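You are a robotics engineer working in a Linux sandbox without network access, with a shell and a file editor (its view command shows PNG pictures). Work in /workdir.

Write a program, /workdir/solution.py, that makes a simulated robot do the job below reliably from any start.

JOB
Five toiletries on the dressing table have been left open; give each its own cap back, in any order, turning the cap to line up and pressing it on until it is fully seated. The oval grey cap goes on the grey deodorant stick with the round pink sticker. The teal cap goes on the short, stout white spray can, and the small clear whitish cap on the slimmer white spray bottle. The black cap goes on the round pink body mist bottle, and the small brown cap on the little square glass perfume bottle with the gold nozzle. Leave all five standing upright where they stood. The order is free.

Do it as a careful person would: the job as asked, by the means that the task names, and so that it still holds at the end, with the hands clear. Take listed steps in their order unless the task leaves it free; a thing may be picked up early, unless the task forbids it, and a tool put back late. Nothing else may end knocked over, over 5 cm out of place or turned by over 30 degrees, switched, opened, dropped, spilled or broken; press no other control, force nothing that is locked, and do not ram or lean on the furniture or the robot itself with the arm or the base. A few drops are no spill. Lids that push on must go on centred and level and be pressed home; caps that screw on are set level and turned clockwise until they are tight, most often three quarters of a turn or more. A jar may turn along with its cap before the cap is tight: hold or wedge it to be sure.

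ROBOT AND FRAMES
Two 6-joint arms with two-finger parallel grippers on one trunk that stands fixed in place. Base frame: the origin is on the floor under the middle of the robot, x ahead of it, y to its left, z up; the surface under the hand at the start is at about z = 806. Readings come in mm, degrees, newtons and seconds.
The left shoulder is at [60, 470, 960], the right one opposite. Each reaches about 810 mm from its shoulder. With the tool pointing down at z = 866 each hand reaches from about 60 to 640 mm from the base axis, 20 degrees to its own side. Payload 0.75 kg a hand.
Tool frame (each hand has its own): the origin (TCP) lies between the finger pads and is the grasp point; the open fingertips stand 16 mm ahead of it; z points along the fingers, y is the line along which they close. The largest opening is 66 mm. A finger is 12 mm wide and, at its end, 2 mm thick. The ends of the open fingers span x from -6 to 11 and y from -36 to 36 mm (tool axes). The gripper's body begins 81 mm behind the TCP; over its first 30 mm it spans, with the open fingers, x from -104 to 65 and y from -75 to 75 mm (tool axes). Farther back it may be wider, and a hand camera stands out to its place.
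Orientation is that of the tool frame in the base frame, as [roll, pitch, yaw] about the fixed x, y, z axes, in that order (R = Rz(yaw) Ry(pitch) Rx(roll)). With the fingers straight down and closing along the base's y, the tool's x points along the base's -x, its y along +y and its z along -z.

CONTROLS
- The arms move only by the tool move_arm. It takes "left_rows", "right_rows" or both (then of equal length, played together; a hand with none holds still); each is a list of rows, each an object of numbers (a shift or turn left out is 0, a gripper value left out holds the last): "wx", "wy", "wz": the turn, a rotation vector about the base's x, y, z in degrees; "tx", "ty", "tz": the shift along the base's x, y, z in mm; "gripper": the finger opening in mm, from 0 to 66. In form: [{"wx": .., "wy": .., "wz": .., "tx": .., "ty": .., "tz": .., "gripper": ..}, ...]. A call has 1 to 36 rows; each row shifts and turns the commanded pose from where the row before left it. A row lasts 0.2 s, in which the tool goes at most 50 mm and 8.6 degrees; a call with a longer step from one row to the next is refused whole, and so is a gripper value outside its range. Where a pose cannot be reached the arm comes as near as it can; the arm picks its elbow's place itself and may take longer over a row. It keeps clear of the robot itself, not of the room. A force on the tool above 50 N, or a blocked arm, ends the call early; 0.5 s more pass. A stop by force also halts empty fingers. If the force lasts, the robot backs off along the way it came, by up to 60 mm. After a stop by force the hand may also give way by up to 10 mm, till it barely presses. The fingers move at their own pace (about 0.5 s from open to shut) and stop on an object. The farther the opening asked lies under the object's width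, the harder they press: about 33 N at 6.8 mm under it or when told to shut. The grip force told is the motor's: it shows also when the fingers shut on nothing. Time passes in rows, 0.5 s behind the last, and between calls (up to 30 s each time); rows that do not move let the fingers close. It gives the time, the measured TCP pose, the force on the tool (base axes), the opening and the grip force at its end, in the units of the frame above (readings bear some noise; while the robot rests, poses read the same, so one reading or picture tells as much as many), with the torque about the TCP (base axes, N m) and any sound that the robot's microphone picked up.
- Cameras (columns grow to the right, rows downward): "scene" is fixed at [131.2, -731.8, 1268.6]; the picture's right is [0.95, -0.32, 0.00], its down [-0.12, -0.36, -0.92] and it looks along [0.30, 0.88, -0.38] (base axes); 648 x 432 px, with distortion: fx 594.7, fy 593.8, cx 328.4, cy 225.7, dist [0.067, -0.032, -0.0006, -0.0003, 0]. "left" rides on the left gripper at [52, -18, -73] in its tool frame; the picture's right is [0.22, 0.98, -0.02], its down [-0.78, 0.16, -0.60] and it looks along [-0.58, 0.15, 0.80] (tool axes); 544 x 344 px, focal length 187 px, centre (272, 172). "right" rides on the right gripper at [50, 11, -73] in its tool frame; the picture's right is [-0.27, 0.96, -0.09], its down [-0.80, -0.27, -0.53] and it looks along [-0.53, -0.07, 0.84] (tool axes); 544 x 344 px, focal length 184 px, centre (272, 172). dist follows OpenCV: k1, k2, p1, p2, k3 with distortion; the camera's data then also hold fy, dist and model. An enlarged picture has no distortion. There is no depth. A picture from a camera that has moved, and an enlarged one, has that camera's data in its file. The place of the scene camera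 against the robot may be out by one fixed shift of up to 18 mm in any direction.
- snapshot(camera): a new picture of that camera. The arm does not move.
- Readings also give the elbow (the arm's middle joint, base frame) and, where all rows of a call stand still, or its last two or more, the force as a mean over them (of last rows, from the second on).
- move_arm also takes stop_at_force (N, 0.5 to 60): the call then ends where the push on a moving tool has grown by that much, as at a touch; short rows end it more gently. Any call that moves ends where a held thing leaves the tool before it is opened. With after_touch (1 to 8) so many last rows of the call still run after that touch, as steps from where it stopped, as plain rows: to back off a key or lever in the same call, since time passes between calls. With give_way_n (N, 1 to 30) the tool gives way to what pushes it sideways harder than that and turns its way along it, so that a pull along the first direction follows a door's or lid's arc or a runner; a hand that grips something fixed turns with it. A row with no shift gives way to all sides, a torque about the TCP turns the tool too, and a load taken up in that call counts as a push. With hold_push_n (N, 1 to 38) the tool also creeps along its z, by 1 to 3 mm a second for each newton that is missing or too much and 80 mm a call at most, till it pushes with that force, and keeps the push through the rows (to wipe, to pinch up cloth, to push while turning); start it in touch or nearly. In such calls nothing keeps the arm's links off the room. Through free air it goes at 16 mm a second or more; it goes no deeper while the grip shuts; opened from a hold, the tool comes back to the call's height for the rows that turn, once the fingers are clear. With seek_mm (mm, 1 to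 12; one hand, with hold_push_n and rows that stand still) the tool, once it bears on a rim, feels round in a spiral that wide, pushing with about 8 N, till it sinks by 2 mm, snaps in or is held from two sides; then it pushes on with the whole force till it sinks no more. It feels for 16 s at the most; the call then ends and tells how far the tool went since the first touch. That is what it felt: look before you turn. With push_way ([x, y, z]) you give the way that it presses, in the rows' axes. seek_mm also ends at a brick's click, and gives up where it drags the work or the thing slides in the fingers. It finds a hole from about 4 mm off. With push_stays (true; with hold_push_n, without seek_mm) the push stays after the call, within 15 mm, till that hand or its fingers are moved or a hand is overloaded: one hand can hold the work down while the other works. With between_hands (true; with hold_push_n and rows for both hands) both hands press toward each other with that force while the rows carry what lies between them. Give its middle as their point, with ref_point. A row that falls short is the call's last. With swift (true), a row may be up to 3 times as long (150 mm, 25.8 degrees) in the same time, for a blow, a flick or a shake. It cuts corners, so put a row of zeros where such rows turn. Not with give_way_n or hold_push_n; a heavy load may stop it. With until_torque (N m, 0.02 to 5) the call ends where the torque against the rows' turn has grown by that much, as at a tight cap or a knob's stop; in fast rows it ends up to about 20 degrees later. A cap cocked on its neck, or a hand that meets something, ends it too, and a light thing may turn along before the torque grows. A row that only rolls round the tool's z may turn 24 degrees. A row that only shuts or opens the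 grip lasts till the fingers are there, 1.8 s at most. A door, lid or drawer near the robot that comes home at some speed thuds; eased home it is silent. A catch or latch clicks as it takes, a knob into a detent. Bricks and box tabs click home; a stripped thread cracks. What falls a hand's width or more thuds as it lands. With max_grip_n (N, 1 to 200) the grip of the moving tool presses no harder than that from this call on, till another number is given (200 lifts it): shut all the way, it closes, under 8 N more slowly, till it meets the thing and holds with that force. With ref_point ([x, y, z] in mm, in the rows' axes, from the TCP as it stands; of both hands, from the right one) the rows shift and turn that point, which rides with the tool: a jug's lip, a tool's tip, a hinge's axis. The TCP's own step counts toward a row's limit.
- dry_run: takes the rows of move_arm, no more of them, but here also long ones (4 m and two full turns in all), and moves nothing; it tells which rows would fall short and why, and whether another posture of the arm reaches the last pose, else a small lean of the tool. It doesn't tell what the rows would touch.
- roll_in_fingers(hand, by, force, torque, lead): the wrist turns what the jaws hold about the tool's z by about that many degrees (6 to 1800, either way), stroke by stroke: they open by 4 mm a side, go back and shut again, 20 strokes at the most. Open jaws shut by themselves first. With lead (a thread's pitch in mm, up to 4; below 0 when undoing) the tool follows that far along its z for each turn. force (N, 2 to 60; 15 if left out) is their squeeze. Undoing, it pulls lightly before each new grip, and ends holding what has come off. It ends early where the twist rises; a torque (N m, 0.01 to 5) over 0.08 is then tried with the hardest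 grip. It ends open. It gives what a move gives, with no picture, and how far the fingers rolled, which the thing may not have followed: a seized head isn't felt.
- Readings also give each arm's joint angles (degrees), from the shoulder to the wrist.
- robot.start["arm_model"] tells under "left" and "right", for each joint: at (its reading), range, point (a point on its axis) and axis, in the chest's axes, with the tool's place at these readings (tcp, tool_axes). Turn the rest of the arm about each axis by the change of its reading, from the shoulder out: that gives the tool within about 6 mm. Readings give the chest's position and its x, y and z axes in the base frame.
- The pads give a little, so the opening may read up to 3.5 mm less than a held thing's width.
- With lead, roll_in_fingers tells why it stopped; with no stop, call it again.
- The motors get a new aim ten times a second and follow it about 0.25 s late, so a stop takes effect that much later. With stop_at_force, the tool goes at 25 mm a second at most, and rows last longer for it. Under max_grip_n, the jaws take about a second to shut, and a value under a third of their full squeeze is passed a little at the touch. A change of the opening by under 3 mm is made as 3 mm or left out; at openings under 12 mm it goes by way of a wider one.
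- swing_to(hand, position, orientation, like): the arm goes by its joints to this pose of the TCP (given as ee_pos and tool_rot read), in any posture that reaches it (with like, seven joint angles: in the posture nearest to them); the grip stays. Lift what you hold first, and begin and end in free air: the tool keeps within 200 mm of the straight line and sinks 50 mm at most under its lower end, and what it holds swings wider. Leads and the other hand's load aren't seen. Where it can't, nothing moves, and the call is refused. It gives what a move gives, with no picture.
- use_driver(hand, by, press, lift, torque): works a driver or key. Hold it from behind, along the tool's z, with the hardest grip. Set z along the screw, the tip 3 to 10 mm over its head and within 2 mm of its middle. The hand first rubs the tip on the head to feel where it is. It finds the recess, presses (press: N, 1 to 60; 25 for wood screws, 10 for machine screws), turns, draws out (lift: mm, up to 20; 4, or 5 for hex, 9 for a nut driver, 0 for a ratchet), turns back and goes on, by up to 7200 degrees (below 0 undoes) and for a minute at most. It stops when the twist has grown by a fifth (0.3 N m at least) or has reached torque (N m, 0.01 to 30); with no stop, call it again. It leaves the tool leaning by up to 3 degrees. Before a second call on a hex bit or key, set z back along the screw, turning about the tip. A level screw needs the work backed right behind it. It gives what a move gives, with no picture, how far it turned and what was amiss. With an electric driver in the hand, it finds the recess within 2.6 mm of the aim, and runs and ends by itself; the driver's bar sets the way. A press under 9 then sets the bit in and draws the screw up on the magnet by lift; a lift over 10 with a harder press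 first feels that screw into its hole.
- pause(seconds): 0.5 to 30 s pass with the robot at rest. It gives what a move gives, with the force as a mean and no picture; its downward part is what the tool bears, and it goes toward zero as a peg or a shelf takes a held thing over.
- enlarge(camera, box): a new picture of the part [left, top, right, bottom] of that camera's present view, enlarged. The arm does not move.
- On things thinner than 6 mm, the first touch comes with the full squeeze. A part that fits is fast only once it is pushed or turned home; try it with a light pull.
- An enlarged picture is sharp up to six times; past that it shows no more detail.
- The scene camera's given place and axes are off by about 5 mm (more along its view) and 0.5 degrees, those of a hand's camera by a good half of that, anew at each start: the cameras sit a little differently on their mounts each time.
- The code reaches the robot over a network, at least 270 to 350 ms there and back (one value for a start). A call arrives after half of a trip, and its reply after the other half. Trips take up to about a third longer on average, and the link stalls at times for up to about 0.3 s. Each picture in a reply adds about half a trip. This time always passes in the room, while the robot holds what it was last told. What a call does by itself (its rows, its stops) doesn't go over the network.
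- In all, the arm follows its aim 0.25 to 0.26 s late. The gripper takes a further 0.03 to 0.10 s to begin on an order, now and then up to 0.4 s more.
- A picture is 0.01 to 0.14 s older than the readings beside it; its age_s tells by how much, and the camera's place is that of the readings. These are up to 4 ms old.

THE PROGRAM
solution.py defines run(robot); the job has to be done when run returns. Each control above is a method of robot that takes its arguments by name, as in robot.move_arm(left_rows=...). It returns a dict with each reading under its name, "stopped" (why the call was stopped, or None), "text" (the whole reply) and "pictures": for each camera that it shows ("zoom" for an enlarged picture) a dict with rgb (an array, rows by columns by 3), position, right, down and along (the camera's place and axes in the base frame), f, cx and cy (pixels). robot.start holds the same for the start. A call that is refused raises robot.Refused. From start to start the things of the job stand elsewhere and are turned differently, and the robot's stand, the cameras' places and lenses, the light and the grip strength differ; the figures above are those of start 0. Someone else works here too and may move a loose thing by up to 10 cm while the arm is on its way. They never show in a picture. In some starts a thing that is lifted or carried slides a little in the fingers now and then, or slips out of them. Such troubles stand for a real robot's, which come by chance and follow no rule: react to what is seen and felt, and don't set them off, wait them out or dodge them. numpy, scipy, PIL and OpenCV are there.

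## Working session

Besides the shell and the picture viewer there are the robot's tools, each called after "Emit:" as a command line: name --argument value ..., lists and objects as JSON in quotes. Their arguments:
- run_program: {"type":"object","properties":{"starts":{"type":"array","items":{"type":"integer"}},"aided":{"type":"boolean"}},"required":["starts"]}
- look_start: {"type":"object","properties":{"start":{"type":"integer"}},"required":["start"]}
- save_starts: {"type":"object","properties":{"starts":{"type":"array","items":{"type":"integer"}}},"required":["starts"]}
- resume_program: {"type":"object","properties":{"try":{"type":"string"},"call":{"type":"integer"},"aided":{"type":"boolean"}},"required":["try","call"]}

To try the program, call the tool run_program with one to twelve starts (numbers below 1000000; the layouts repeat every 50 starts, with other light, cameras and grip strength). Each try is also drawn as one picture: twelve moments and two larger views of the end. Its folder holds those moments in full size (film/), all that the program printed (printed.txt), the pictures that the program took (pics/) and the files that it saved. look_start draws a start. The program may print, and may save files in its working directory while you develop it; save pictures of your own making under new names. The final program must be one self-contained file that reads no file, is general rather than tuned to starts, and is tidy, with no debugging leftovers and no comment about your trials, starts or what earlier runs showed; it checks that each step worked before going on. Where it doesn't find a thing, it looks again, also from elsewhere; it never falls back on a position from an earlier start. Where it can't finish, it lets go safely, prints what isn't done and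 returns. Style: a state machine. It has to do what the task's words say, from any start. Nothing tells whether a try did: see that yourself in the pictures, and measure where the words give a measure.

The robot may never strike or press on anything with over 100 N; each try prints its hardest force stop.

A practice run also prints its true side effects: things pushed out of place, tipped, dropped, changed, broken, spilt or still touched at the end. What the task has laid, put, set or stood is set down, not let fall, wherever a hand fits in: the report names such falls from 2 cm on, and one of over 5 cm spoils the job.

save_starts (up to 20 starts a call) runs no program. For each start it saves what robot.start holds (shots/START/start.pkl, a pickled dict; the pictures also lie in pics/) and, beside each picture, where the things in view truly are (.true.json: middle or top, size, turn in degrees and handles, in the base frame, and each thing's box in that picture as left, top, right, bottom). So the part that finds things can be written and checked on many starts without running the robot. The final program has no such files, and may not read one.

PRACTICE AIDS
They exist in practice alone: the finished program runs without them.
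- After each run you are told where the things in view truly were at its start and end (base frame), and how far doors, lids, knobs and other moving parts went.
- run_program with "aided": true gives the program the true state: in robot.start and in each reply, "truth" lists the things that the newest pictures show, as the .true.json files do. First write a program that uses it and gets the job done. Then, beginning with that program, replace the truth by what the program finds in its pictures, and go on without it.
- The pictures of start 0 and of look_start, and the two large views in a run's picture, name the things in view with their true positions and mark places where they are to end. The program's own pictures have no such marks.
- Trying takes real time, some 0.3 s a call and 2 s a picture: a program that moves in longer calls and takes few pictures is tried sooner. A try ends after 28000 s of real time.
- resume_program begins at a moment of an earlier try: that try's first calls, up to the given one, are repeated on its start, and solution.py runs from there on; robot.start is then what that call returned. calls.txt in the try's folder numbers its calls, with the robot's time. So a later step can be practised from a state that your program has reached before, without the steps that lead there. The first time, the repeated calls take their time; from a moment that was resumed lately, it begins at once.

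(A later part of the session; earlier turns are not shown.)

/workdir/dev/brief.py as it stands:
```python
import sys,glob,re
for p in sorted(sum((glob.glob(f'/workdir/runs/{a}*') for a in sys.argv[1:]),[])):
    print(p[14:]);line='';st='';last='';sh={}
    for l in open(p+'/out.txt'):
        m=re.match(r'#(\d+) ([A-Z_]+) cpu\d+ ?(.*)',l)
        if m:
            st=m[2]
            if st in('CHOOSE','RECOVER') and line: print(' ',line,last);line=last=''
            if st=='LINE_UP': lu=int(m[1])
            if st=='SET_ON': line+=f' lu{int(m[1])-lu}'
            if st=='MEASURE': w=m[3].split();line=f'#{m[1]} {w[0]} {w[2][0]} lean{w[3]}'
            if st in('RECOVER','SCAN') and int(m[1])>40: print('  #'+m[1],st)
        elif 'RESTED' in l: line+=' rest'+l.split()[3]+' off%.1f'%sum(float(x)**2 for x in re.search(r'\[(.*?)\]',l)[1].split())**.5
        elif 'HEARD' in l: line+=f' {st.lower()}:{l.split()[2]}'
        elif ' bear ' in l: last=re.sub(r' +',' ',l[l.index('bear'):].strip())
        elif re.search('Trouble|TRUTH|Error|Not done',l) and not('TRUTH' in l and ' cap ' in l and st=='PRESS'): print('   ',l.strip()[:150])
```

Emit:
run_program --starts '[6,10,12,13]' --aided true

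```text
start 6: the program ran to its end; ended at 1245 s after 656 calls; force stops 0; side effects: none; picture: runs/022_start6/film.png
truly, at the start (base frame, mm): deodorant stick middle [510.0, 263.0, 816.0], turned -148.0 degrees; dry shampoo can middle [410.0, 113.0, 812.0], turned 88.0 degrees; small face mist middle [507.0, 170.0, 814.0], turned 158.0 degrees; pink body mist middle [547.0, -190.0, 816.0], turned -131.0 degrees; square perfume bottle middle [480.0, -219.0, 805.0], turned 24.0 degrees; square perfume bottle cap middle [345.0, -142.0, 783.0], turned -94.0 degrees; pink body mist cap middle [376.0, -42.0, 785.0], turned -142.0 degrees; dry shampoo can spray button middle [410.0, 113.0, 866.0], slid to -0.0 (shut 0.0, open 4.0); square perfume bottle spray button middle [480.0, -219.0, 851.0], slid to -0.0 (shut 0.0, open 4.0); small face mist cap middle [370.0, 56.0, 783.0], turned -151.0 degrees; pink body mist spray button middle [547.0, -190.0, 872.0], slid to -0.0 (shut 0.0, open 4.0); roll-on cap middle [608.0, -127.0, 855.0], turned -145.0 degrees; setting spray cap middle [618.0, -282.0, 992.0], turned -137.0 degrees; dry shampoo can cap middle [380.0, 177.0, 787.0], turned -127.0 degrees; deodorant spray button middle [661.0, -102.0, 952.0], slid to -0.0 (shut 0.0, open 3.0); small face mist spray button middle [507.0, 170.0, 868.0], slid to -0.0 (shut 0.0, open 4.0)
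truly, at the end (base frame, mm): deodorant stick middle [511.0, 263.0, 816.0], turned -148.0 degrees; dry shampoo can middle [411.0, 112.0, 812.0], turned 88.0 degrees; small face mist middle [507.0, 169.0, 814.0], turned 158.0 degrees; pink body mist middle [547.0, -190.0, 816.0], turned -131.0 degrees; square perfume bottle middle [480.0, -219.0, 805.0], turned 24.0 degrees; charging cable plug middle [307.0, -445.0, 773.0], turned 101.0 degrees; square perfume bottle cap middle [480.0, -219.0, 850.0], turned -96.0 degrees; no smoking sign middle [388.0, -415.0, 769.0], turned -99.0 degrees; white charging cable middle [345.0, -467.0, 772.0]; mascara cap middle [539.0, -377.0, 843.0], turned -144.0 degrees; no entry sign middle [407.0, -451.0, 771.0], turned -101.0 degrees; charging cable plug middle [363.0, -497.0, 774.0], turned -107.0 degrees; deodorant stick cap middle [511.0, 263.0, 857.0], turned 34.0 degrees; cotton pad jar lid middle [510.0, -530.0, 931.0], turned -94.0 degrees; pink body mist spray button middle [547.0, -190.0, 872.0], slid to -0.0 (shut 0.0, open 4.0); silver mascara middle [539.0, -377.0, 813.0], turned -144.0 degrees
truly, parts that move: dry shampoo can spray button slides from 0 (shut) to 4 (open) mm: -0 at the start, -0 to -0 on the way, -0 at the end; square perfume bottle spray button slides from 0 (shut) to 4 (open) mm: -0 at the start, -0 to -0 on the way, -0 at the end; pink body mist spray button slides from 0 (shut) to 4 (open) mm: -0 at the start, -0 to -0 on the way, -0 at the end; deodorant spray button slides from 0 (shut) to 3 (open) mm: -0 at the start, -0 to -0 on the way, -0 at the end; small face mist spray button slides from 0 (shut) to 4 (open) mm: -0 at the start, -0 to -0 on the way, -0 at the end; curler handle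 turns from 0 (shut) to 15 (open) degrees: -0 at the start, -0 to -0 on the way, -0 at the end; speaker play button slides from 0 (shut) to 2 (open) mm: -0 at the start, -0 to -0 on the way, -0 at the end; drop-shaped perfume bottle spray button slides from 0 (shut) to 4 (open) mm: -0 at the start, -0 to -0 on the way, -0 at the end
done 4 {'brown cap': 2, 'black cap': 6, 'clear cap': 1, 'teal cap': 1, 'oval cap': 1}

start 10: the program ran to its end; ended at 884 s after 516 calls; force stops 0; side effects: none; picture: runs/022_start10/film.png
truly, at the start (base frame, mm): deodorant stick middle [414.0, 241.0, 821.0], turned 51.0 degrees; dry shampoo can middle [506.0, 152.0, 816.0], turned -121.0 degrees; small face mist middle [537.0, 71.0, 818.0], turned 83.0 degrees; pink body mist middle [429.0, 14.0, 820.0], turned 116.0 degrees; square perfume bottle middle [565.0, -223.0, 808.0], turned -145.0 degrees; dry shampoo can spray button middle [506.0, 152.0, 868.0], slid to -0.0 (shut 0.0, open 4.0); pink body mist spray button middle [429.0, 14.0, 875.0], slid to -0.0 (shut 0.0, open 4.0); deodorant stick cap middle [343.0, 275.0, 790.0], turned -84.0 degrees; dry shampoo can cap middle [365.0, 175.0, 791.0], turned -26.0 degrees; round perfume bottle cap middle [622.0, 316.0, 985.0], turned -88.0 degrees; green mousse can cap middle [634.0, 183.0, 982.0], turned -120.0 degrees; lilac liner brush middle [577.0, 335.0, 878.0], turned -168.0 degrees; small face mist spray button middle [537.0, 71.0, 871.0], slid to -0.0 (shut 0.0, open 4.0); round perfume bottle middle [622.0, 316.0, 925.0], turned -88.0 degrees; pink body mist cap middle [385.0, -41.0, 789.0], turned -123.0 degrees; square perfume bottle cap middle [371.0, -141.0, 787.0], turned -127.0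 degrees
truly, at the end (base frame, mm): deodorant stick middle [415.0, 240.0, 821.0], turned 51.0 degrees; dry shampoo can middle [506.0, 152.0, 816.0], turned -121.0 degrees; small face mist middle [538.0, 70.0, 818.0], turned 83.0 degrees; pink body mist middle [429.0, 14.0, 820.0], turned 116.0 degrees; square perfume bottle middle [567.0, -222.0, 808.0], turned -145.0 degrees; deodorant stick cap middle [415.0, 240.0, 862.0], turned 49.0 degrees; charging cable plug middle [398.0, -440.0, 778.0], turned 110.0 degrees; portable radio speaker middle [490.0, 510.0, 793.0], turned -80.0 degrees; white charging cable middle [438.0, -450.0, 777.0]; lilac liner brush middle [577.0, 335.0, 878.0], turned -168.0 degrees; no smoking sign middle [472.0, -396.0, 774.0], turned -89.0 degrees; travel atomiser cap middle [619.0, 432.0, 954.0], turned -81.0 degrees; travel atomiser middle [619.0, 432.0, 911.0], turned -81.0 degrees; round perfume bottle cap middle [622.0, 316.0, 985.0], turned -88.0 degrees; charging cable plug middle [462.0, -481.0, 779.0], turned -96.0 degrees; drop-shaped perfume bottle spray button middle [636.0, 381.0, 964.0], slid to -0.0 (shut 0.0, open 4.0)
truly, parts that move: dry shampoo can spray button slides from 0 (shut) to 4 (open) mm: -0 at the start, -0 to -0 on the way, -0 at the end; pink body mist spray button slides from 0 (shut) to 4 (open) mm: -0 at the start, -0 to -0 on the way, -0 at the end; small face mist spray button slides from 0 (shut) to 4 (open) mm: -0 at the start, -0 to -0 on the way, -0 at the end; speaker play button slides from 0 (shut) to 2 (open) mm: -0 at the start, -0 to -0 on the way, -0 at the end; square perfume bottle spray button slides from 0 (shut) to 4 (open) mm: -0 at the start, -0 to -0 on the way, -0 at the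 end; drop-shaped perfume bottle spray button slides from 0 (shut) to 4 (open) mm: -0 at the start, -0 to -0 on the way, -0 at the end; curler handle turns from 0 (shut) to 15 (open) degrees: -0 at the start, -0 to -0 on the way, -0 at the end; speaker power button slides from 0 (shut) to 2 (open) mm: -0 at the start, -0 to -0 on the way, -0 at the end
done 5

start 12: the program ran to its end; ended at 1188 s after 637 calls; force stops 0; side effects: none; picture: runs/022_start12/film.png
truly, at the start (base frame, mm): deodorant stick middle [518.0, 224.0, 787.0], turned -149.0 degrees; dry shampoo can middle [439.0, 255.0, 782.0], turned -23.0 degrees; small face mist middle [525.0, 64.0, 786.0], turned 153.0 degrees; pink body mist middle [505.0, -103.0, 788.0], turned 17.0 degrees; square perfume bottle middle [429.0, -153.0, 776.0], turned -157.0 degrees; square perfume bottle spray button middle [429.0, -153.0, 818.0], slid to -0.0 (shut 0.0, open 4.0); pink body mist spray button middle [505.0, -103.0, 842.0], slid to -0.0 (shut 0.0, open 4.0); square perfume bottle cap middle [365.0, -143.0, 756.0], turned -87.0 degrees; pink body mist cap middle [367.0, -41.0, 758.0], turned -139.0 degrees; setting spray cap middle [625.0, -237.0, 947.0], turned -129.0 degrees; roll-on cap middle [586.0, -97.0, 824.0], turned -116.0 degrees; setting spray middle [625.0, -237.0, 888.0], turned -129.0 degrees; powder jar lid middle [635.0, -179.0, 861.0], turned -87.0 degrees; powder jar middle [635.0, -179.0, 849.0], turned -87.0 degrees; mascara cap middle [565.0, -331.0, 818.0], turned -137.0 degrees; roll-on deodorant middle [586.0, -97.0, 788.0], turned -116.0 degrees
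truly, at the end (base frame, mm): deodorant stick middle [518.0, 224.0, 787.0], turned -149.0 degrees; dry shampoo can middle [438.0, 254.0, 782.0], turned -24.0 degrees; small face mist middle [525.0, 64.0, 786.0], turned 154.0 degrees; pink body mist middle [505.0, -103.0, 788.0], turned 17.0 degrees; square perfume bottle middle [432.0, -152.0, 776.0], turned -156.0 degrees; dry shampoo can cap middle [438.0, 254.0, 830.0], turned -89.0 degrees; charging cable plug middle [366.0, -418.0, 746.0], turned 110.0 degrees; speaker power button middle [476.0, 443.0, 781.0], slid to -0.0 (shut 0.0, open 1.0); square perfume bottle cap middle [432.0, -152.0, 816.0], turned -45.0 degrees; speaker play button middle [479.0, 417.0, 781.0], slid to -0.0 (shut 0.0, open 1.0); no smoking sign middle [434.0, -382.0, 743.0], turned -92.0 degrees; white charging cable middle [408.0, -438.0, 746.0]; deodorant stick cap middle [353.0, 221.0, 758.0], turned -71.0 degrees; charging cable plug middle [421.0, -458.0, 748.0], turned -100.0 degrees; portable radio speaker middle [499.0, 433.0, 761.0], turned -83.0 degrees; no entry sign middle [456.0, -412.0, 744.0], turned -94.0 degrees
truly, parts that move: square perfume bottle spray button slides from 0 (shut) to 4 (open) mm: -0 at the start, -0 to -0 on the way, -0 at the end; pink body mist spray button slides from 0 (shut) to 4 (open) mm: -0 at the start, -0 to -0 on the way, -0 at the end; dry shampoo can spray button slides from 0 (shut) to 4 (open) mm: -0 at the start, -0 to -0 on the way, -0 at the end; speaker play button slides from 0 (shut) to 1 (open) mm: -0 at the start, -0 to -0 on the way, -0 at the end; drop-shaped perfume bottle spray button slides from 0 (shut) to 4 (open) mm: -0 at the start, -0 to -0 on the way, -0 at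 the end; peach perfume bottle spray button slides from 0 (shut) to 4 (open) mm: -0 at the start, -0 to -0 on the way, -0 at the end; small face mist spray button slides from 0 (shut) to 4 (open) mm: -0 at the start, -0 to -0 on the way, -0 at the end; curler handle turns from 0 (shut) to 15 (open) degrees: -0 at the start, -0 to -0 on the way, -0 at the end
done 4 {'brown cap': 1, 'black cap': 1, 'clear cap': 1, 'teal cap': 1, 'oval cap': 6}

start 13: the program ran to its end; ended at 1004 s after 547 calls; force stops 0; side effects: none; picture: runs/022_start13/film.png
truly, at the start (base frame, mm): deodorant stick middle [500.0, 212.0, 838.0], turned 15.0 degrees; dry shampoo can middle [479.0, 264.0, 832.0], turned -172.0 degrees; small face mist middle [389.0, 4.0, 835.0], turned 70.0 degrees; pink body mist middle [422.0, 83.0, 837.0], turned -60.0 degrees; square perfume bottle middle [329.0, -186.0, 827.0], turned 56.0 degrees; small face mist spray button middle [389.0, 4.0, 889.0], slid to -0.0 (shut 0.0, open 4.0); square perfume bottle spray button middle [329.0, -186.0, 875.0], slid to -0.0 (shut 0.0, open 4.0); dry shampoo can spray button middle [479.0, 264.0, 883.0], slid to -0.0 (shut 0.0, open 4.0); round perfume bottle cap middle [588.0, 310.0, 1011.0], turned -89.0 degrees; pink body mist spray button middle [422.0, 83.0, 892.0], slid to -0.0 (shut 0.0, open 4.0); green mousse can cap middle [594.0, 175.0, 996.0], turned -118.0 degrees; deodorant stick cap middle [307.0, 287.0, 806.0], turned -114.0 degrees; pink body mist cap middle [325.0, -20.0, 806.0], turned -133.0 degrees; dry shampoo can cap middle [308.0, 174.0, 807.0], turned -129.0 degrees; square perfume bottle cap middle [340.0, -140.0, 805.0], turned -86.0 degrees; lilac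 liner brush middle [544.0, 331.0, 895.0], turned -169.0 degrees
truly, at the end (base frame, mm): deodorant stick middle [500.0, 212.0, 838.0], turned 15.0 degrees; dry shampoo can middle [479.0, 264.0, 832.0], turned -172.0 degrees; small face mist middle [389.0, 4.0, 835.0], turned 70.0 degrees; pink body mist middle [422.0, 83.0, 837.0], turned -60.0 degrees; square perfume bottle middle [328.0, -184.0, 827.0], turned 57.0 degrees; square perfume bottle cap middle [328.0, -184.0, 873.0], turned -56.0 degrees; charging cable plug middle [337.0, -447.0, 794.0], turned 108.0 degrees; no smoking sign middle [413.0, -405.0, 790.0], turned -90.0 degrees; white charging cable middle [380.0, -457.0, 793.0]; dry shampoo can cap middle [479.0, 264.0, 884.0], turned -166.0 degrees; portable radio speaker middle [461.0, 511.0, 810.0], turned -81.0 degrees; no entry sign middle [438.0, -438.0, 792.0], turned -92.0 degrees; lilac liner brush middle [544.0, 331.0, 895.0], turned -169.0 degrees; charging cable plug middle [400.0, -491.0, 795.0], turned -98.0 degrees; travel atomiser cap middle [589.0, 428.0, 977.0], turned -83.0 degrees; mascara cap middle [558.0, -344.0, 862.0], turned -135.0 degrees
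truly, parts that move: small face mist spray button slides from 0 (shut) to 4 (open) mm: -0 at the start, -0 to -0 on the way, -0 at the end; square perfume bottle spray button slides from 0 (shut) to 4 (open) mm: -0 at the start, -0 to -0 on the way, -0 at the end; dry shampoo can spray button slides from 0 (shut) to 4 (open) mm: -0 at the start, -0 to -0 on the way, -0 at the end; pink body mist spray button slides from 0 (shut) to 4 (open) mm: -0 at the start, -0 to -0 on the way, -0 at the end; drop-shaped perfume bottle spray button slides from 0 (shut) to 4 (open) mm: -0 at the start, -0 to -0 on the way, -0 at the end; peach perfume bottle spray button slides from 0 (shut) to 4 (open) mm: -0 at the start, -0 to -0 on the way, -0 at the end; curler handle turns from 0 (shut) to 15 (open) degrees: -0 at the start, -0 to -0 on the way, -0 at the end; speaker play button slides from 0 (shut) to 2 (open) mm: -0 at the start, -0 to -0 on the way, -0 at the end
done 5 {'brown cap': 1, 'black cap': 1, 'clear cap': 1, 'teal cap': 1, 'oval cap': 4}
```

```bash
cd /workdir; ls dev; wc -l dev/sol.py dev/p*.py; cd dev; python3 brief.py 022
```

```text
__pycache__
brief.py
build.py
chain.py
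ed.py
fit0.py
jt.py
kin.py
lay.py
m.png
m_bla.png
m_bro.png
m_cle.png
m_left.png
m_ova.png
m_right.png
m_scene.png
m_tea.png
mont.py
nud.py
o1.txt
o2.txt
off.py
p1_arm.py
p2_view.py
p3_things.py
p4_find.py
p5_plan.py
p6_job.py
rec.py
refine.py
rel.py
seg.sh
sfm0.py
show.py
simple.py
smoke.py
sol.py
sol_021.py
solution_wrap.py
stiff.py
stiff2.py
stiff3.py
stiff4.py
summ.py
t1.py
t10.py
t11.py
t12.py
t13.py
t14.py
t15.py
t16.py
t17.py
t18.py
t19.py
t2.py
t20.py
t3.py
t4.py
t5.py
t6.py
t7.py
t8.py
t9.py
tr.py
truth11.pkl
truth2.pkl
truth20.pkl
truth25.pkl
truth4.pkl
truth9.pkl
v1.py
v2.py
v3.py
wrap.py
xp.py
  1177 dev/sol.py
   276 dev/p1_arm.py
   208 dev/p2_view.py
   165 dev/p3_things.py
   102 dev/p4_find.py
    61 dev/p5_plan.py
   365 dev/p6_job.py
  2354 total
022_start10
  #73 brown r lean30 lu11 rest6.2 off1.5 press:snap bear 18 e[-0.61 0.33 -0.85] F[ 2.9 3.7 21.2]
  #143 black r lean20 lu20 rest2.2 off0.4 press:snap bear 15 e[ 1.06 -1.13 -0.69] F[15.2 18.5 23.8]
  #228 clear l lean20 lu40 rest0.9 off1.1 press:snap bear 15 e[-0.3 0.14 1.89] F[-10.9 9.8 16.7]
  #333 teal l lean10 lu49 rest2.3 off0.3 press:snap bear 18 e[-0.14 0.12 0.15] F[13.5 -9.4 28.9]
    #462 TRUTH deodorant stick cap [343.0, 275.0, 790.0]->[346.0, 275.0, 790.0] tilt 0
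  #442 oval l lean35 lu11 rest1.0 off0.9 press:snap bear 21 e[-0.23 0.64 -1.83] F[ 3. -7.1 26.9]
022_start12
  #73 brown r lean10 lu11 rest0.6 off1.6 press:snap bear 9 e[-0.32 0.29 0.88] F[-3.7 -1.6 12.5]
  #147 black r lean15 lu12 rest3.0 off0.2 press:snap bear 15 e[-0.25 0.67 0.04] F[ 3.2 3.8 20.8]
  #222 clear l lean25 lu29 rest-0.1 off1.8 press:snap bear 9 e[0.2 0.35 3.19] F[ 3.3 -3.2 14.8]
  #318 teal l lean10 lu11 rest1.0 off0.7 press:snap bear 15 e[-0.45 0.4 1.91] F[-3.2 1.5 17.7]
    Trouble: neither arm reaches both the oval cap and its bottle.
  #389 RECOVER
  #391 SCAN
    Trouble: the deodorant stick is not where it was.
  #428 oval l lean30 
  #432 RECOVER
  #434 SCAN
    Trouble: the deodorant stick is not where it was.
  #471 oval l lean30 
  #473 RECOVER
  #475 SCAN
    Trouble: the deodorant stick is not where it was.
  #512 oval l lean30 
  #516 RECOVER
  #518 SCAN
    Trouble: the deodorant stick is not where it was.
  #555 oval l lean30 
  #559 RECOVER
  #561 SCAN
    Trouble: the deodorant stick is not found.
  #597 RECOVER
  #599 SCAN
    Not done: the oval cap is not seated on the deodorant stick.
022_start13
  #73 brown l lean40 lu12 rest1.0 off1.2 press:snap bear 3 e[ 0.74 -1.07 1.11] F[ 11.9 -27.3 7.5]
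  #156 black l lean10 lu13 rest3.1 off0.2 press:snap bear 6 e[-0.65 1.15 0.3 ] F[-2.5 2.9 9.2]
  #228 clear l lean10 lu15 rest8.7 off1.0 press:snap bear 3 e[ 0.78 -0.76 2.34] F[ 13.1 -17.6 16.5]
  #294 teal l lean20 lu11 rest1.9 off0.2 press:snap bear 3 e[-0.93 0.21 1.46] F[-6.7 2. 2.7]
    Trouble: neither arm reaches both the oval cap and its bottle.
  #359 RECOVER
  #361 SCAN
    Trouble: neither arm reaches both the oval cap and its bottle.
  #397 RECOVER
  #399 SCAN
    Trouble: neither arm reaches both the oval cap and its bottle.
  #435 RECOVER
  #437 SCAN
  #474 oval l lean5 lu12 rest2.3 off0.4 press:snap bear 12 e[-0.8 0.29 -0.47] F[-7.1 2.7 14.5]
022_start6
    Trouble: the perfume bottle is not found.
  #72 RECOVER
  #74 SCAN
    Trouble: the body mist is not where it was.
  #111 black r lean35 
  #115 RECOVER
  #117 SCAN
  #154 clear l lean10 lu12 rest3.4 off0.3 press:snap bear 3 e[ 2.02 -0.52 2.52] F[ 8.2 -5.5 9.7]
  #223 teal l lean10 lu10 rest2.1 off0.2 press:snap bear 3 e[ 0.62 -1.18 0.28] F[ 3.1 -4.5 10. ]
  #289 oval l lean5 lu26 rest1.1 off0.8 press:snap bear 3 e[ 1.37 0.76 -0.92] F[18.1 -8.2 10.7]
  #372 brown r lean10 lu25 rest1.3 off0.4 press:snap bear 3 e[-0.26 1.04 -0.78] F[5.6 5.4 9. ]
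    Trouble: the body mist is not where it was.
  #450 black r lean35 
  #454 RECOVER
  #456 SCAN
    Trouble: the body mist is not where it was.
  #493 black r lean35 
  #497 RECOVER
  #499 SCAN
    Trouble: the body mist is not where it was.
  #536 black r lean30 
  #540 RECOVER
  #542 SCAN
    Trouble: the body mist is not found.
  #578 RECOVER
  #580 SCAN
    Trouble: the body mist is not found.
  #616 RECOVER
  #618 SCAN
    Not done: the black cap is not seated on the body mist.
```

```bash
cd /workdir/dev; cat p1_arm.py p2_view.py
```

```text
from collections import Counter
from functools import cached_property

import cv2
import numpy as np
from scipy.optimize import least_squares
from scipy.sparse import coo_matrix
from scipy.sparse.csgraph import connected_components
from scipy.spatial import ConvexHull
from scipy.spatial.transform import Rotation

UP = np.array([0.0, 0.0, 1.0])


class Trouble(Exception):
    """A step did not work out."""


# ---------------------------------------------------------------- kinematics

SHOULDER = {"left": np.array([60.0, 470.0, 960.0]), "right": np.array([60.0, -470.0, 960.0])}
UPPER_ARM = np.array([59.55, 0.0, 300.0])
FOREARM = 300.0
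HAND = 199.7
JOINT_LOW = np.radians([-120, -60, 27, -120, 10, -165])
JOINT_HIGH = np.radians([120, 67, 160, 120, 121, 165])
FRICTION_LAG = np.radians([0.08, 0.95, 0.38, 0.10, 0.06, 0.10])
STIFFNESS = np.array([300.0, 220.0, 380.0, 200.0, 200.0, 100.0])  # N m a radian
NIMBLE = np.array([1.0, 0.0, 0.0, 1.0, 1.0, 0.0])  # joints with little friction, for fine corrections
OPEN = 66.0
GRIP_FORCE = 6  # newtons; the caps are thin and give in a hard grip
TOUCH = 8.5  # newtons; friction alone gives a lower load


def turn(axis, angle):
    """Rotation matrix about the x, y or z axis (0, 1, 2); radians."""
    c, s = np.cos(angle), np.sin(angle)
    i, j = (axis + 1) % 3, (axis + 2) % 3
    rot = np.eye(3)
    rot[i, i], rot[i, j], rot[j, i], rot[j, j] = c, -s, s, c
    return rot


def from_rotvec(vec):
    return cv2.Rodrigues(np.asarray(vec, float))[0]


def to_rotvec(rot):
    return Rotation.from_matrix(rot).as_rotvec()


def unit(vec):
    return vec / (np.linalg.norm(vec, axis=-1, keepdims=True) + 1e-12)


def eased(rows):
    """Shares of a way, row by row, for a move that starts and ends softly."""
    return (1 - np.cos(np.linspace(0, np.pi, int(rows) + 3)[1:])) / 2


def attitude(heading, lean):
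    """Tool axes for fingers that lean from straight down toward a heading; degrees."""
    return turn(2, np.radians(heading)) @ turn(1, np.radians(180 - lean))


def chain(side, q):
    """The tool's place and axes, and a point on and the direction of each joint's axis."""
    upper = turn(2, q[0]) @ turn(1, q[1])
    fore = upper @ turn(1, q[2])
    rolled = fore @ turn(2, q[3])
    rot = rolled @ turn(1, q[4]) @ turn(2, q[5])
    elbow = SHOULDER[side] + upper @ UPPER_ARM
    wrist = elbow + FOREARM * fore[:, 2]
    points = np.array([SHOULDER[side], SHOULDER[side], elbow, wrist, wrist, wrist])
    axes = np.array([UP, upper[:, 1], upper[:, 1], fore[:, 2], rolled[:, 1], rot[:, 2]])
    return wrist + HAND * rot[:, 2], rot, points, axes


def forward(side, q):
    return chain(side, q)[:2]


def inverse(side, pos, rot):
    """Joint angles, elbow up, for a tool pose; a pose too far off gives a straight elbow."""
    wrist = pos - HAND * rot[:, 2] - SHOULDER[side]
    upper, kink = np.linalg.norm(UPPER_ARM), np.arctan2(UPPER_ARM[0], UPPER_ARM[2])
    waist = np.arctan2(wrist[1], wrist[0])
    bend = np.arccos(np.clip((wrist @ wrist - upper**2 - FOREARM**2) / (2 * upper * FOREARM), -1, 1))
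    lift = np.arctan2(np.hypot(*wrist[:2]), wrist[2])
    lift -= np.arctan2(FOREARM * np.sin(bend), upper + FOREARM * np.cos(bend))
    hand = (turn(2, waist) @ turn(1, lift + bend)).T @ rot
    return np.array([waist, lift - kink, bend + kink, np.arctan2(hand[1, 2], hand[0, 2]),
                     np.arccos(np.clip(hand[2, 2], -1, 1)), np.arctan2(hand[2, 1], -hand[2, 0])])


def levers(side, q):
    """Joint torques (N m) with which the tool pushes straight down by one newton."""
    pos, _, points, axes = chain(side, q)
    return -np.cross(axes, pos - points)[:, 2] / 1000


class Arm:
    """One arm: moves the true tool pose along straight lines, allowing for joint friction.

    errors holds what the calibration found: joint offsets (6), sag of four joints under the
    arm's weight (4), and the shift (3) and turn (3) of the camera on its bracket.
    """

    ERROR_SIZES = np.r_[np.radians([1.0, 0.4, 0.4, 2.5, 2.5, 2.5, 0.8, 1.0, 2.0, 2.0]),
                        [3.0] * 3, np.radians([0.35] * 3)]

    def __init__(self, robot, side):
        self.robot, self.side = robot, side
        self.errors = np.zeros(len(self.ERROR_SIZES))
        self.way = np.zeros(6)
        self.trim = np.zeros(6)
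        self.sounds = ""
        self.note(robot.start)
        self.aim = self.read_pose
        pos, rot = self.read_pose
        picture = robot.start["pictures"][side]
        self.mount = rot.T @ (picture["position"] - pos), rot.T @ camera_axes(picture)
        self.finder = View(self, picture)

    def note(self, reply):
        side = self.side
        self.read_pose = (np.array(reply[side + "_ee_pos"]),
                          Rotation.from_euler("xyz", reply[side + "_tool_rot"], degrees=True).as_matrix())
        self.q = inverse(side, *self.read_pose)
        self.force, self.moment = np.array(reply[side + "_force"]), np.array(reply[side + "_moment"])
        self.width = reply[side + "_grip_width"]

    def call(self, control, **arguments):
        reply = getattr(self.robot, control)(**arguments)
        self.sounds += str(reply.get("heard") or "")
        return reply

    @property
    def load(self):
        """The downward push that the shoulder's torque stands for, its friction included."""
        pos, _, points, axes = chain(self.side, self.q)
        torque = axes[1] @ (np.cross(pos - points[1], self.force) / 1000 + self.moment)
        return -torque / levers(self.side, self.q)[1]

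    def offsets(self, q):
        return self.errors[:6] + np.r_[0, self.errors[6:10], 0] * levers(self.side, q)

    def pose(self, q=None):
        """The true tool pose at the present, or the given, joint readings."""
        q = self.q if q is None else q
        return forward(self.side, q + self.offsets(q))

    def camera_mount(self):
        return self.mount[0] + self.errors[10:13], from_rotvec(self.errors[13:16]) @ self.mount[1]

    def joints_for(self, pos, rot):
        q = inverse(self.side, pos, rot)
        return q - self.offsets(q)

    def reaches(self, pos, rot):
        q = self.joints_for(pos, rot)
        return bool(np.all((q > JOINT_LOW) & (q < JOINT_HIGH)))

    def play(self, rows, **options):
        for first in range(0, len(rows), 36):
            reply = self.call("move_arm", **{self.side + "_rows": rows[first:first + 36]}, **options)
            self.note(reply)
            if reply["stopped"]:
                self.aim, self.way = self.read_pose, np.zeros(6)
                raise Trouble(f"the {self.side} arm was stopped: {reply['stopped']}")

    def send(self, aims, grip=None):
        """Play joint aims as rows of move_arm."""
        rows = []
        for q in aims:
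            pos, rot = forward(self.side, q)
            step = np.r_[pos - self.aim[0], np.degrees(to_rotvec(rot @ self.aim[1].T))]
            parts = int(max(np.linalg.norm(step[:3]) / 48, np.linalg.norm(step[3:]) / 8.3)) + 1
            row = dict(zip(("tx", "ty", "tz", "wx", "wy", "wz"), (step / parts).tolist()))
            if grip is not None:
                row["gripper"] = float(grip)
            rows += [row] * parts
            self.aim = pos, rot
        self.play(rows)

    def follow(self, path, grip=None):
        """Go through joint angles, each aim leading by the lag that friction gives its joint."""
        aims, last = [], self.q
        for q in path:
            moves = np.abs(q - last) > np.radians(0.1)
            self.way = np.where(moves, np.sign(q - last), self.way)
            last = np.where(moves, q, last)
            aims.append(q + self.way * FRICTION_LAG)
        self.send(aims + aims[-1:], grip)
        (pos, rot), (read_pos, read_rot) = forward(self.side, path[-1]), self.read_pose
        self.aim = self.aim[0] + read_pos - pos, read_rot @ rot.T @ self.aim[1]
        self.trim = np.zeros(6)

    def move(self, pos, rot, pace=20.0, grip=None):
        """Go along a straight line; pace is mm a row."""
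        here, axes = self.pose()
        spin = to_rotvec(rot @ axes.T)
        shares = eased(max(np.linalg.norm(pos - here) / pace, np.linalg.norm(spin) / np.radians(5)))
        self.follow([self.joints_for(here + s * (pos - here), from_rotvec(s * spin) @ axes) for s in shares], grip)

    def travel(self, pos, rot, grip=None):
        """Go by the joints, which keeps the wrist from flipping, without sinking on the way."""
        here, goal, path = self.pose()[0], self.joints_for(pos, rot), []
        for s in eased(max(np.linalg.norm(pos - here) / 25, np.abs(goal - self.q).max() / np.radians(5))):
            place, axes = self.pose(self.q + s * (goal - self.q))
            path.append(self.joints_for(np.r_[place[:2], here[2] + s * (pos[2] - here[2])], axes))
        self.follow(path, grip)

    def nudge(self, shift):
        """A small step with no turn in it, which the arm follows most steadily."""
        self.aim = self.aim[0] + shift, self.aim[1]
        self.play([dict(zip(("tx", "ty", "tz"), (shift / 3).tolist()))] * 3)

    def where(self, point):
        pos, rot = self.pose()
        return pos + rot @ point

    def lower(self, point, place, step=2.0):
        """Bring a point of the tool down to a place in small steps; tells whether it met nothing on the way."""
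        miss = place - self.where(point)
        for _ in range(50):
            if miss[2] > -step * (1.2 if np.linalg.norm(miss[:2]) < 0.5 else 0.3):
                return True
            self.nudge(np.r_[np.clip(0.4 * miss[:2], -0.7, 0.7), np.clip(0.6 * miss[2], -step, -step / 2)])
            before, miss = miss, place - self.where(point)
            if self.load > TOUCH and miss[2] - before[2] < 0.4 * step:
                return False
        raise Trouble(f"the {self.side} hand does not come down")

    def bear_down(self, place, rot, push):
        """Press down on a place with about push newtons, loading each joint so that the tool does not stray."""
        q = self.joints_for(np.r_[place[:2], self.pose()[0][2]], rot)
        self.way[1:3] = 1
        begin = inverse(self.side, *self.aim)
        end = q + self.way * FRICTION_LAG + self.trim + push * levers(self.side, q) / STIFFNESS
        self.send([begin + s * (end - begin) for s in (0.4, 0.8, 1.0)])
        tcp, _, points, axes = chain(self.side, self.q)
        miss = (place - self.pose()[0])[:2]
        self.trim += 0.4 * np.linalg.pinv(np.cross(axes, tcp - points)[:, :2].T * NIMBLE) @ miss

    def relax(self):
        """Take the push off whatever the tool bears on."""
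        begin, self.way = inverse(self.side, *self.aim), np.zeros(6)
        self.send([begin + s * (self.q - begin) for s in eased(2)])

    def grip(self):
        self.play([{"gripper": 0.0}] * 2, max_grip_n=GRIP_FORCE)

    def release(self, width):
        """Open the fingers in rows that all but stand still, as the arm holds its place best in these."""
        self.play([{"tz": 0.02, "gripper": float(width)}] * 4)

    def look(self):
        return View(self, self.call("snapshot", camera=self.side)["pictures"][self.side])

    def in_picture(self, points):
        """Where points lie in the camera's present view, as shares of its width and height."""
        self.finder.q = self.q
        self.finder.place()
        return self.finder.project(points) / self.finder.rgb.shape[1::-1]

    def zoom(self, *things):
        """An enlarged picture of things."""
        full = np.array(self.finder.rgb.shape[1::-1])
        pixels = full * np.clip(self.in_picture(np.vstack([thing.corners for thing in things])), 0, 1)
        size = full * np.clip(np.max((np.ptp(pixels, axis=0) + 24) / full), 1 / 6, 1)
        corner = np.clip((pixels.min(0) + pixels.max(0) - size) / 2, 0, full - size)
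        box = np.r_[corner, corner + size].round().astype(int).tolist()
        return View(self, self.call("enlarge", camera=self.side, box=box)["pictures"]["zoom"])


# ------------------------------------------------------------------ pictures

FINGER = np.array([(x, y, z) for z, xs, ys in ((17, (-7, 7), (-1, 4)), (-52, (-27, 27), (-1, 20)),
                                              (-66, (-27, 27), (-1, 26))) for x in xs for y in ys], float)
FINGER_FACES = ConvexHull(FINGER).equations


def crosses(faces, eye, points):
    """Which of the lines from the eye to the points pass through a convex solid."""
    at_eye, at_end = faces[:, :3] @ eye + faces[:, 3], points @ faces[:, :3].T + faces[:, 3]
    share = at_eye / (at_eye - at_end + 1e-9)
    enter = np.where(at_eye > 0, np.where(at_end > 0, 2, share), 0).max(1, initial=0)
    return enter < np.where((at_eye <= 0) & (at_end > 0), share, 1).min(1, initial=1)


def camera_axes(picture):
    return Rotation.from_matrix(np.c_[picture["right"], picture["down"], picture["along"]]).as_matrix()


class View:
    """A picture of a hand camera, with the camera's true pose as far as it is calibrated."""

    def __init__(self, arm, picture):
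        self.arm, self.rgb, self.width = arm, picture["rgb"], arm.width
        self.focal = picture["f"]
        self.centre = np.array([picture["cx"], picture["cy"]]) - 0.5
        rot = camera_axes(picture) @ arm.mount[1].T
        self.q = inverse(arm.side, picture["position"] - rot @ arm.mount[0], rot)
        self.cover = None
        self.place()

    def place(self):
        self.tool = pos, rot = self.arm.pose(self.q)
        shift, axes = self.arm.camera_mount()
        self.pos, self.rot = pos + rot @ shift, rot @ axes

    def project(self, points):
        local = (points - self.pos) @ self.rot
        return local[..., :2] / np.maximum(local[..., 2:], 1.0) * self.focal + self.centre

    def scale_at(self, point):
        return self.focal / np.linalg.norm(point - self.pos)

    def rays(self, pixels):
        return unit(np.c_[(pixels - self.centre) / self.focal, np.ones(len(pixels))]) @ self.rot.T

    @cached_property
    def clear(self):
        """A mask that is 1 where the fingers do not hide the room."""
        mask = np.ones(self.rgb.shape[:2], np.uint8)
        pos, rot = self.tool
        for sign in (1, -1):
            corners = (FINGER + [0, self.width / 2, 0]) * [1, sign, 1]
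            hull = cv2.convexHull(self.project(corners @ rot.T + pos).round().astype(np.int32))
            cv2.fillConvexPoly(mask, hull, 0)
        return cv2.erode(mask, np.ones((9, 9), np.uint8))

    def sees(self, points):
        """Which points lie in the picture, hidden neither by a finger nor by the cap in the hand."""
        pixels = self.project(points)
        seen = np.all((pixels > 3) & (pixels < np.array(self.rgb.shape[1::-1]) - 4), 1)
        pos, rot = self.tool
        for sign in (1, -1):
            eye, ends = ((p - pos) @ rot * [1, sign, 1] - [0, self.width / 2, 0] for p in (self.pos, points))
            seen &= ~crosses(FINGER_FACES, eye, ends + 5 * unit(eye - ends))
        return seen if self.cover is None else seen & ~crosses(self.cover, self.pos, points)

    def read(self, image, points):
        """The values of an image of this view at a table of points; 0 outside it."""
        return cv2.remap(image, self.project(points).astype(np.float32), None, cv2.INTER_NEAREST)

    @cached_property
    def smooth(self):
        return cv2.GaussianBlur(self.rgb.astype(np.float32), None, 0.8)

    @cached_property
    def grain(self):
        """The directions of the edges round each pixel, as the cosine and sine of twice their angle."""
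        dx, dy = (cv2.Sobel(self.smooth, -1, k, 1 - k) / 8 for k in (1, 0))
        xx, yy, xy = (dx * dx).sum(2), (dy * dy).sum(2), (dx * dy).sum(2)
        field = np.dstack([xx - yy, 2 * xy]) * (self.clear / (xx + yy + 20))[..., None]
        return cv2.GaussianBlur(field, None, 1.5)

    def edges_near(self, pixels, normals, reach):
        """For each pixel the best edge within reach along its normal, and how plain it is, from 0 to 1."""
        if not len(pixels):
            return pixels, np.zeros(0)
        across = np.arange(-np.ceil(reach) - 1, np.ceil(reach) + 1.1, 0.5)
        lines = pixels[:, None] + across[:, None] * normals[:, None]
        sideways = 1.5 * (normals[:, ::-1] * [1, -1])[:, None]
        strips = np.array([cv2.remap(self.smooth, (lines + k * sideways).astype(np.float32), None, cv2.INTER_LINEAR,
                                     borderMode=cv2.BORDER_REPLICATE) for k in (-1, 0, 1)])
        mean = strips.mean(0)
        rise = np.sum((mean[:, 2:] - mean[:, :-2]) ** 2, -1)
        askew = np.sum((strips[2] - strips[0])[:, 1:-1] ** 2, -1) / 9
        plain = (rise / (rise + 8 * askew + 6))[:, 1:-1]
        before, here, after = (np.sqrt(rise[:, k:rise.shape[1] - 2 + k]) for k in range(3))
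        across = across[2:-2]
        plain *= (here >= before) & (here > after)
        best = np.arange(len(pixels)), np.argmax(plain * here**0.4 * np.exp(-0.7 * (across / reach) ** 2), 1)
        finer = 0.25 * (before - after)[best] / np.minimum((before + after - 2 * here)[best], -1e-6)
        return pixels + (across[best[1]] + np.clip(finer, -0.25, 0.25))[:, None] * normals, plain[best]

    @cached_property
    def features(self):
        """SIFT features, taken in a stereographic copy, which keeps shapes at the wide edges."""
        def source(pixels):
            flat = (pixels - [320, 240]) / 300
            return flat / (1 - np.sum(flat**2, -1, keepdims=True) / 4) * self.focal + self.centre

        lookup = source(np.dstack(np.meshgrid(np.arange(640), np.arange(480)))).astype(np.float32)
        grey = (255 * (cv2.cvtColor(self.rgb, cv2.COLOR_RGB2GRAY) / 255) ** 0.6).astype(np.uint8)
        grey = cv2.remap(grey, lookup, None, cv2.INTER_CUBIC, borderMode=cv2.BORDER_REPLICATE)
        mask = cv2.remap(self.clear, lookup, None, cv2.INTER_NEAREST)
        sift = cv2.SIFT_create(1000, contrastThreshold=0.008, enable_precise_upscale=True)
        found, codes = sift.detectAndCompute(grey, cv2.erode(mask, np.ones((9, 9), np.uint8)))
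        codes = np.zeros((0, 128), np.float32) if codes is None else codes
        return source(np.array([k.pt for k in found]).reshape(-1, 2)), np.sqrt(codes / codes.sum(1, keepdims=True))


# --------------------------------------------------------------- calibration

def match_features(a, b, gate):
    """Pairs of features that look alike and whose rays meet within gate (radians)."""
    (pixels_a, codes_a), (pixels_b, codes_b) = a.features, b.features
    if min(len(pixels_a), len(pixels_b)) < 2:
        return np.zeros((0, 2), int)
    planes = unit(np.cross(b.pos - a.pos, a.rays(pixels_a)))
    alike = (codes_a @ codes_b.T) * (np.abs(planes @ b.rays(pixels_b).T) < gate)
    i, j = np.arange(len(pixels_a)), alike.argmax(1)
    best, mutual = alike[i, j], alike.argmax(0)[j] == i
    alike[i, j] = 0
    good = mutual & (best > 0.92) & (1 - best < 0.55 * (1 - alike.max(1)))
    return np.c_[i, j][good]


def triangulate(origins, rays, track):
    """For each track the point nearest to its rays, and how firmly they fix it."""
    across = np.eye(3) - rays[:, :, None] * rays[:, None, :]
    gather = coo_matrix((np.ones(len(track)), (track, np.arange(len(track))))).tocsr()
    normal = (gather @ across.reshape(-1, 9)).reshape(-1, 3, 3) + 1e-9 * np.eye(3)
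    moment = gather @ (across @ origins[:, :, None])[:, :, 0]
    return np.linalg.solve(normal, moment[:, :, None])[:, :, 0], normal


def calibrate(arms, views):
    """Find the arms' errors that make the views agree; gives the points seen in the room."""
    first = np.cumsum([0] + [len(v.features[0]) for v in views])
    owner = np.repeat(np.arange(len(views)), np.diff(first))
    pixel = 1 / views[0].focal

    def all_rays():
        return np.array([v.pos for v in views])[owner], np.vstack([v.rays(v.features[0]) for v in views])

    def all_matches(gate):
        return np.vstack([match_features(a, b, gate) + first[[i, j]]
                          for i, a in enumerate(views) for j, b in enumerate(views[:i])
                          if 25 < np.linalg.norm(a.pos - b.pos) < 330]).T

    def assume(x):
        for arm, errors in zip(arms, x.reshape(len(arms), -1)):
            arm.errors = errors * Arm.ERROR_SIZES
        for view in views:
            view.place()

    def adjust(misfit, scale):
        def residuals(x):
            assume(x)
            off = misfit() / scale
            return np.r_[np.sign(off) * np.sqrt(np.log1p(off**2)), x]

        begin = np.concatenate([arm.errors / Arm.ERROR_SIZES for arm in arms])
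        assume(least_squares(residuals, begin, ftol=1e-4, max_nfev=20).x)

    def ray_gaps():
        origins, rays = all_rays()
        return np.sum(unit(np.cross(origins[right] - origins[left], rays[left])) * rays[right], 1)

    def point_gaps():
        origins, rays = (part[used] for part in all_rays())
        return unit(triangulate(origins, rays, track)[0][track] - origins) - rays

    assume(np.zeros(len(arms) * len(Arm.ERROR_SIZES)))
    left, right = all_matches(0.15)
    if len(left) < 200:
        raise Trouble("the hand cameras show too little to calibrate the arms")
    for scale in (6, 1.5):
        adjust(ray_gaps, scale * pixel)
    left, right = all_matches(8 * pixel)
    close = np.abs(ray_gaps()) < 1.5 * pixel
    links = coo_matrix((np.ones(close.sum()), (left[close], right[close])), (len(owner),) * 2)
    label = connected_components(links, directed=False)[1]
    used = np.arange(len(owner))
    for limit in (3, 1.3):
        while True:
            used = used[np.bincount(label[used])[label[used]] >= 3]
            track = np.unique(label[used], return_inverse=True)[1]
            gaps = np.linalg.norm(point_gaps(), axis=1)
            worst = np.zeros(len(track))
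            np.maximum.at(worst, track, gaps)
            if worst.max() <= limit * pixel:
                break
            used = used[gaps <= np.maximum(0.8 * worst[track], limit * pixel)]
        adjust(lambda: point_gaps().ravel(), 0.4 * pixel)
    points, firmness = triangulate(*(part[used] for part in all_rays()), track)
    return points[np.linalg.eigvalsh(firmness)[:, 0] > 0.01]
```

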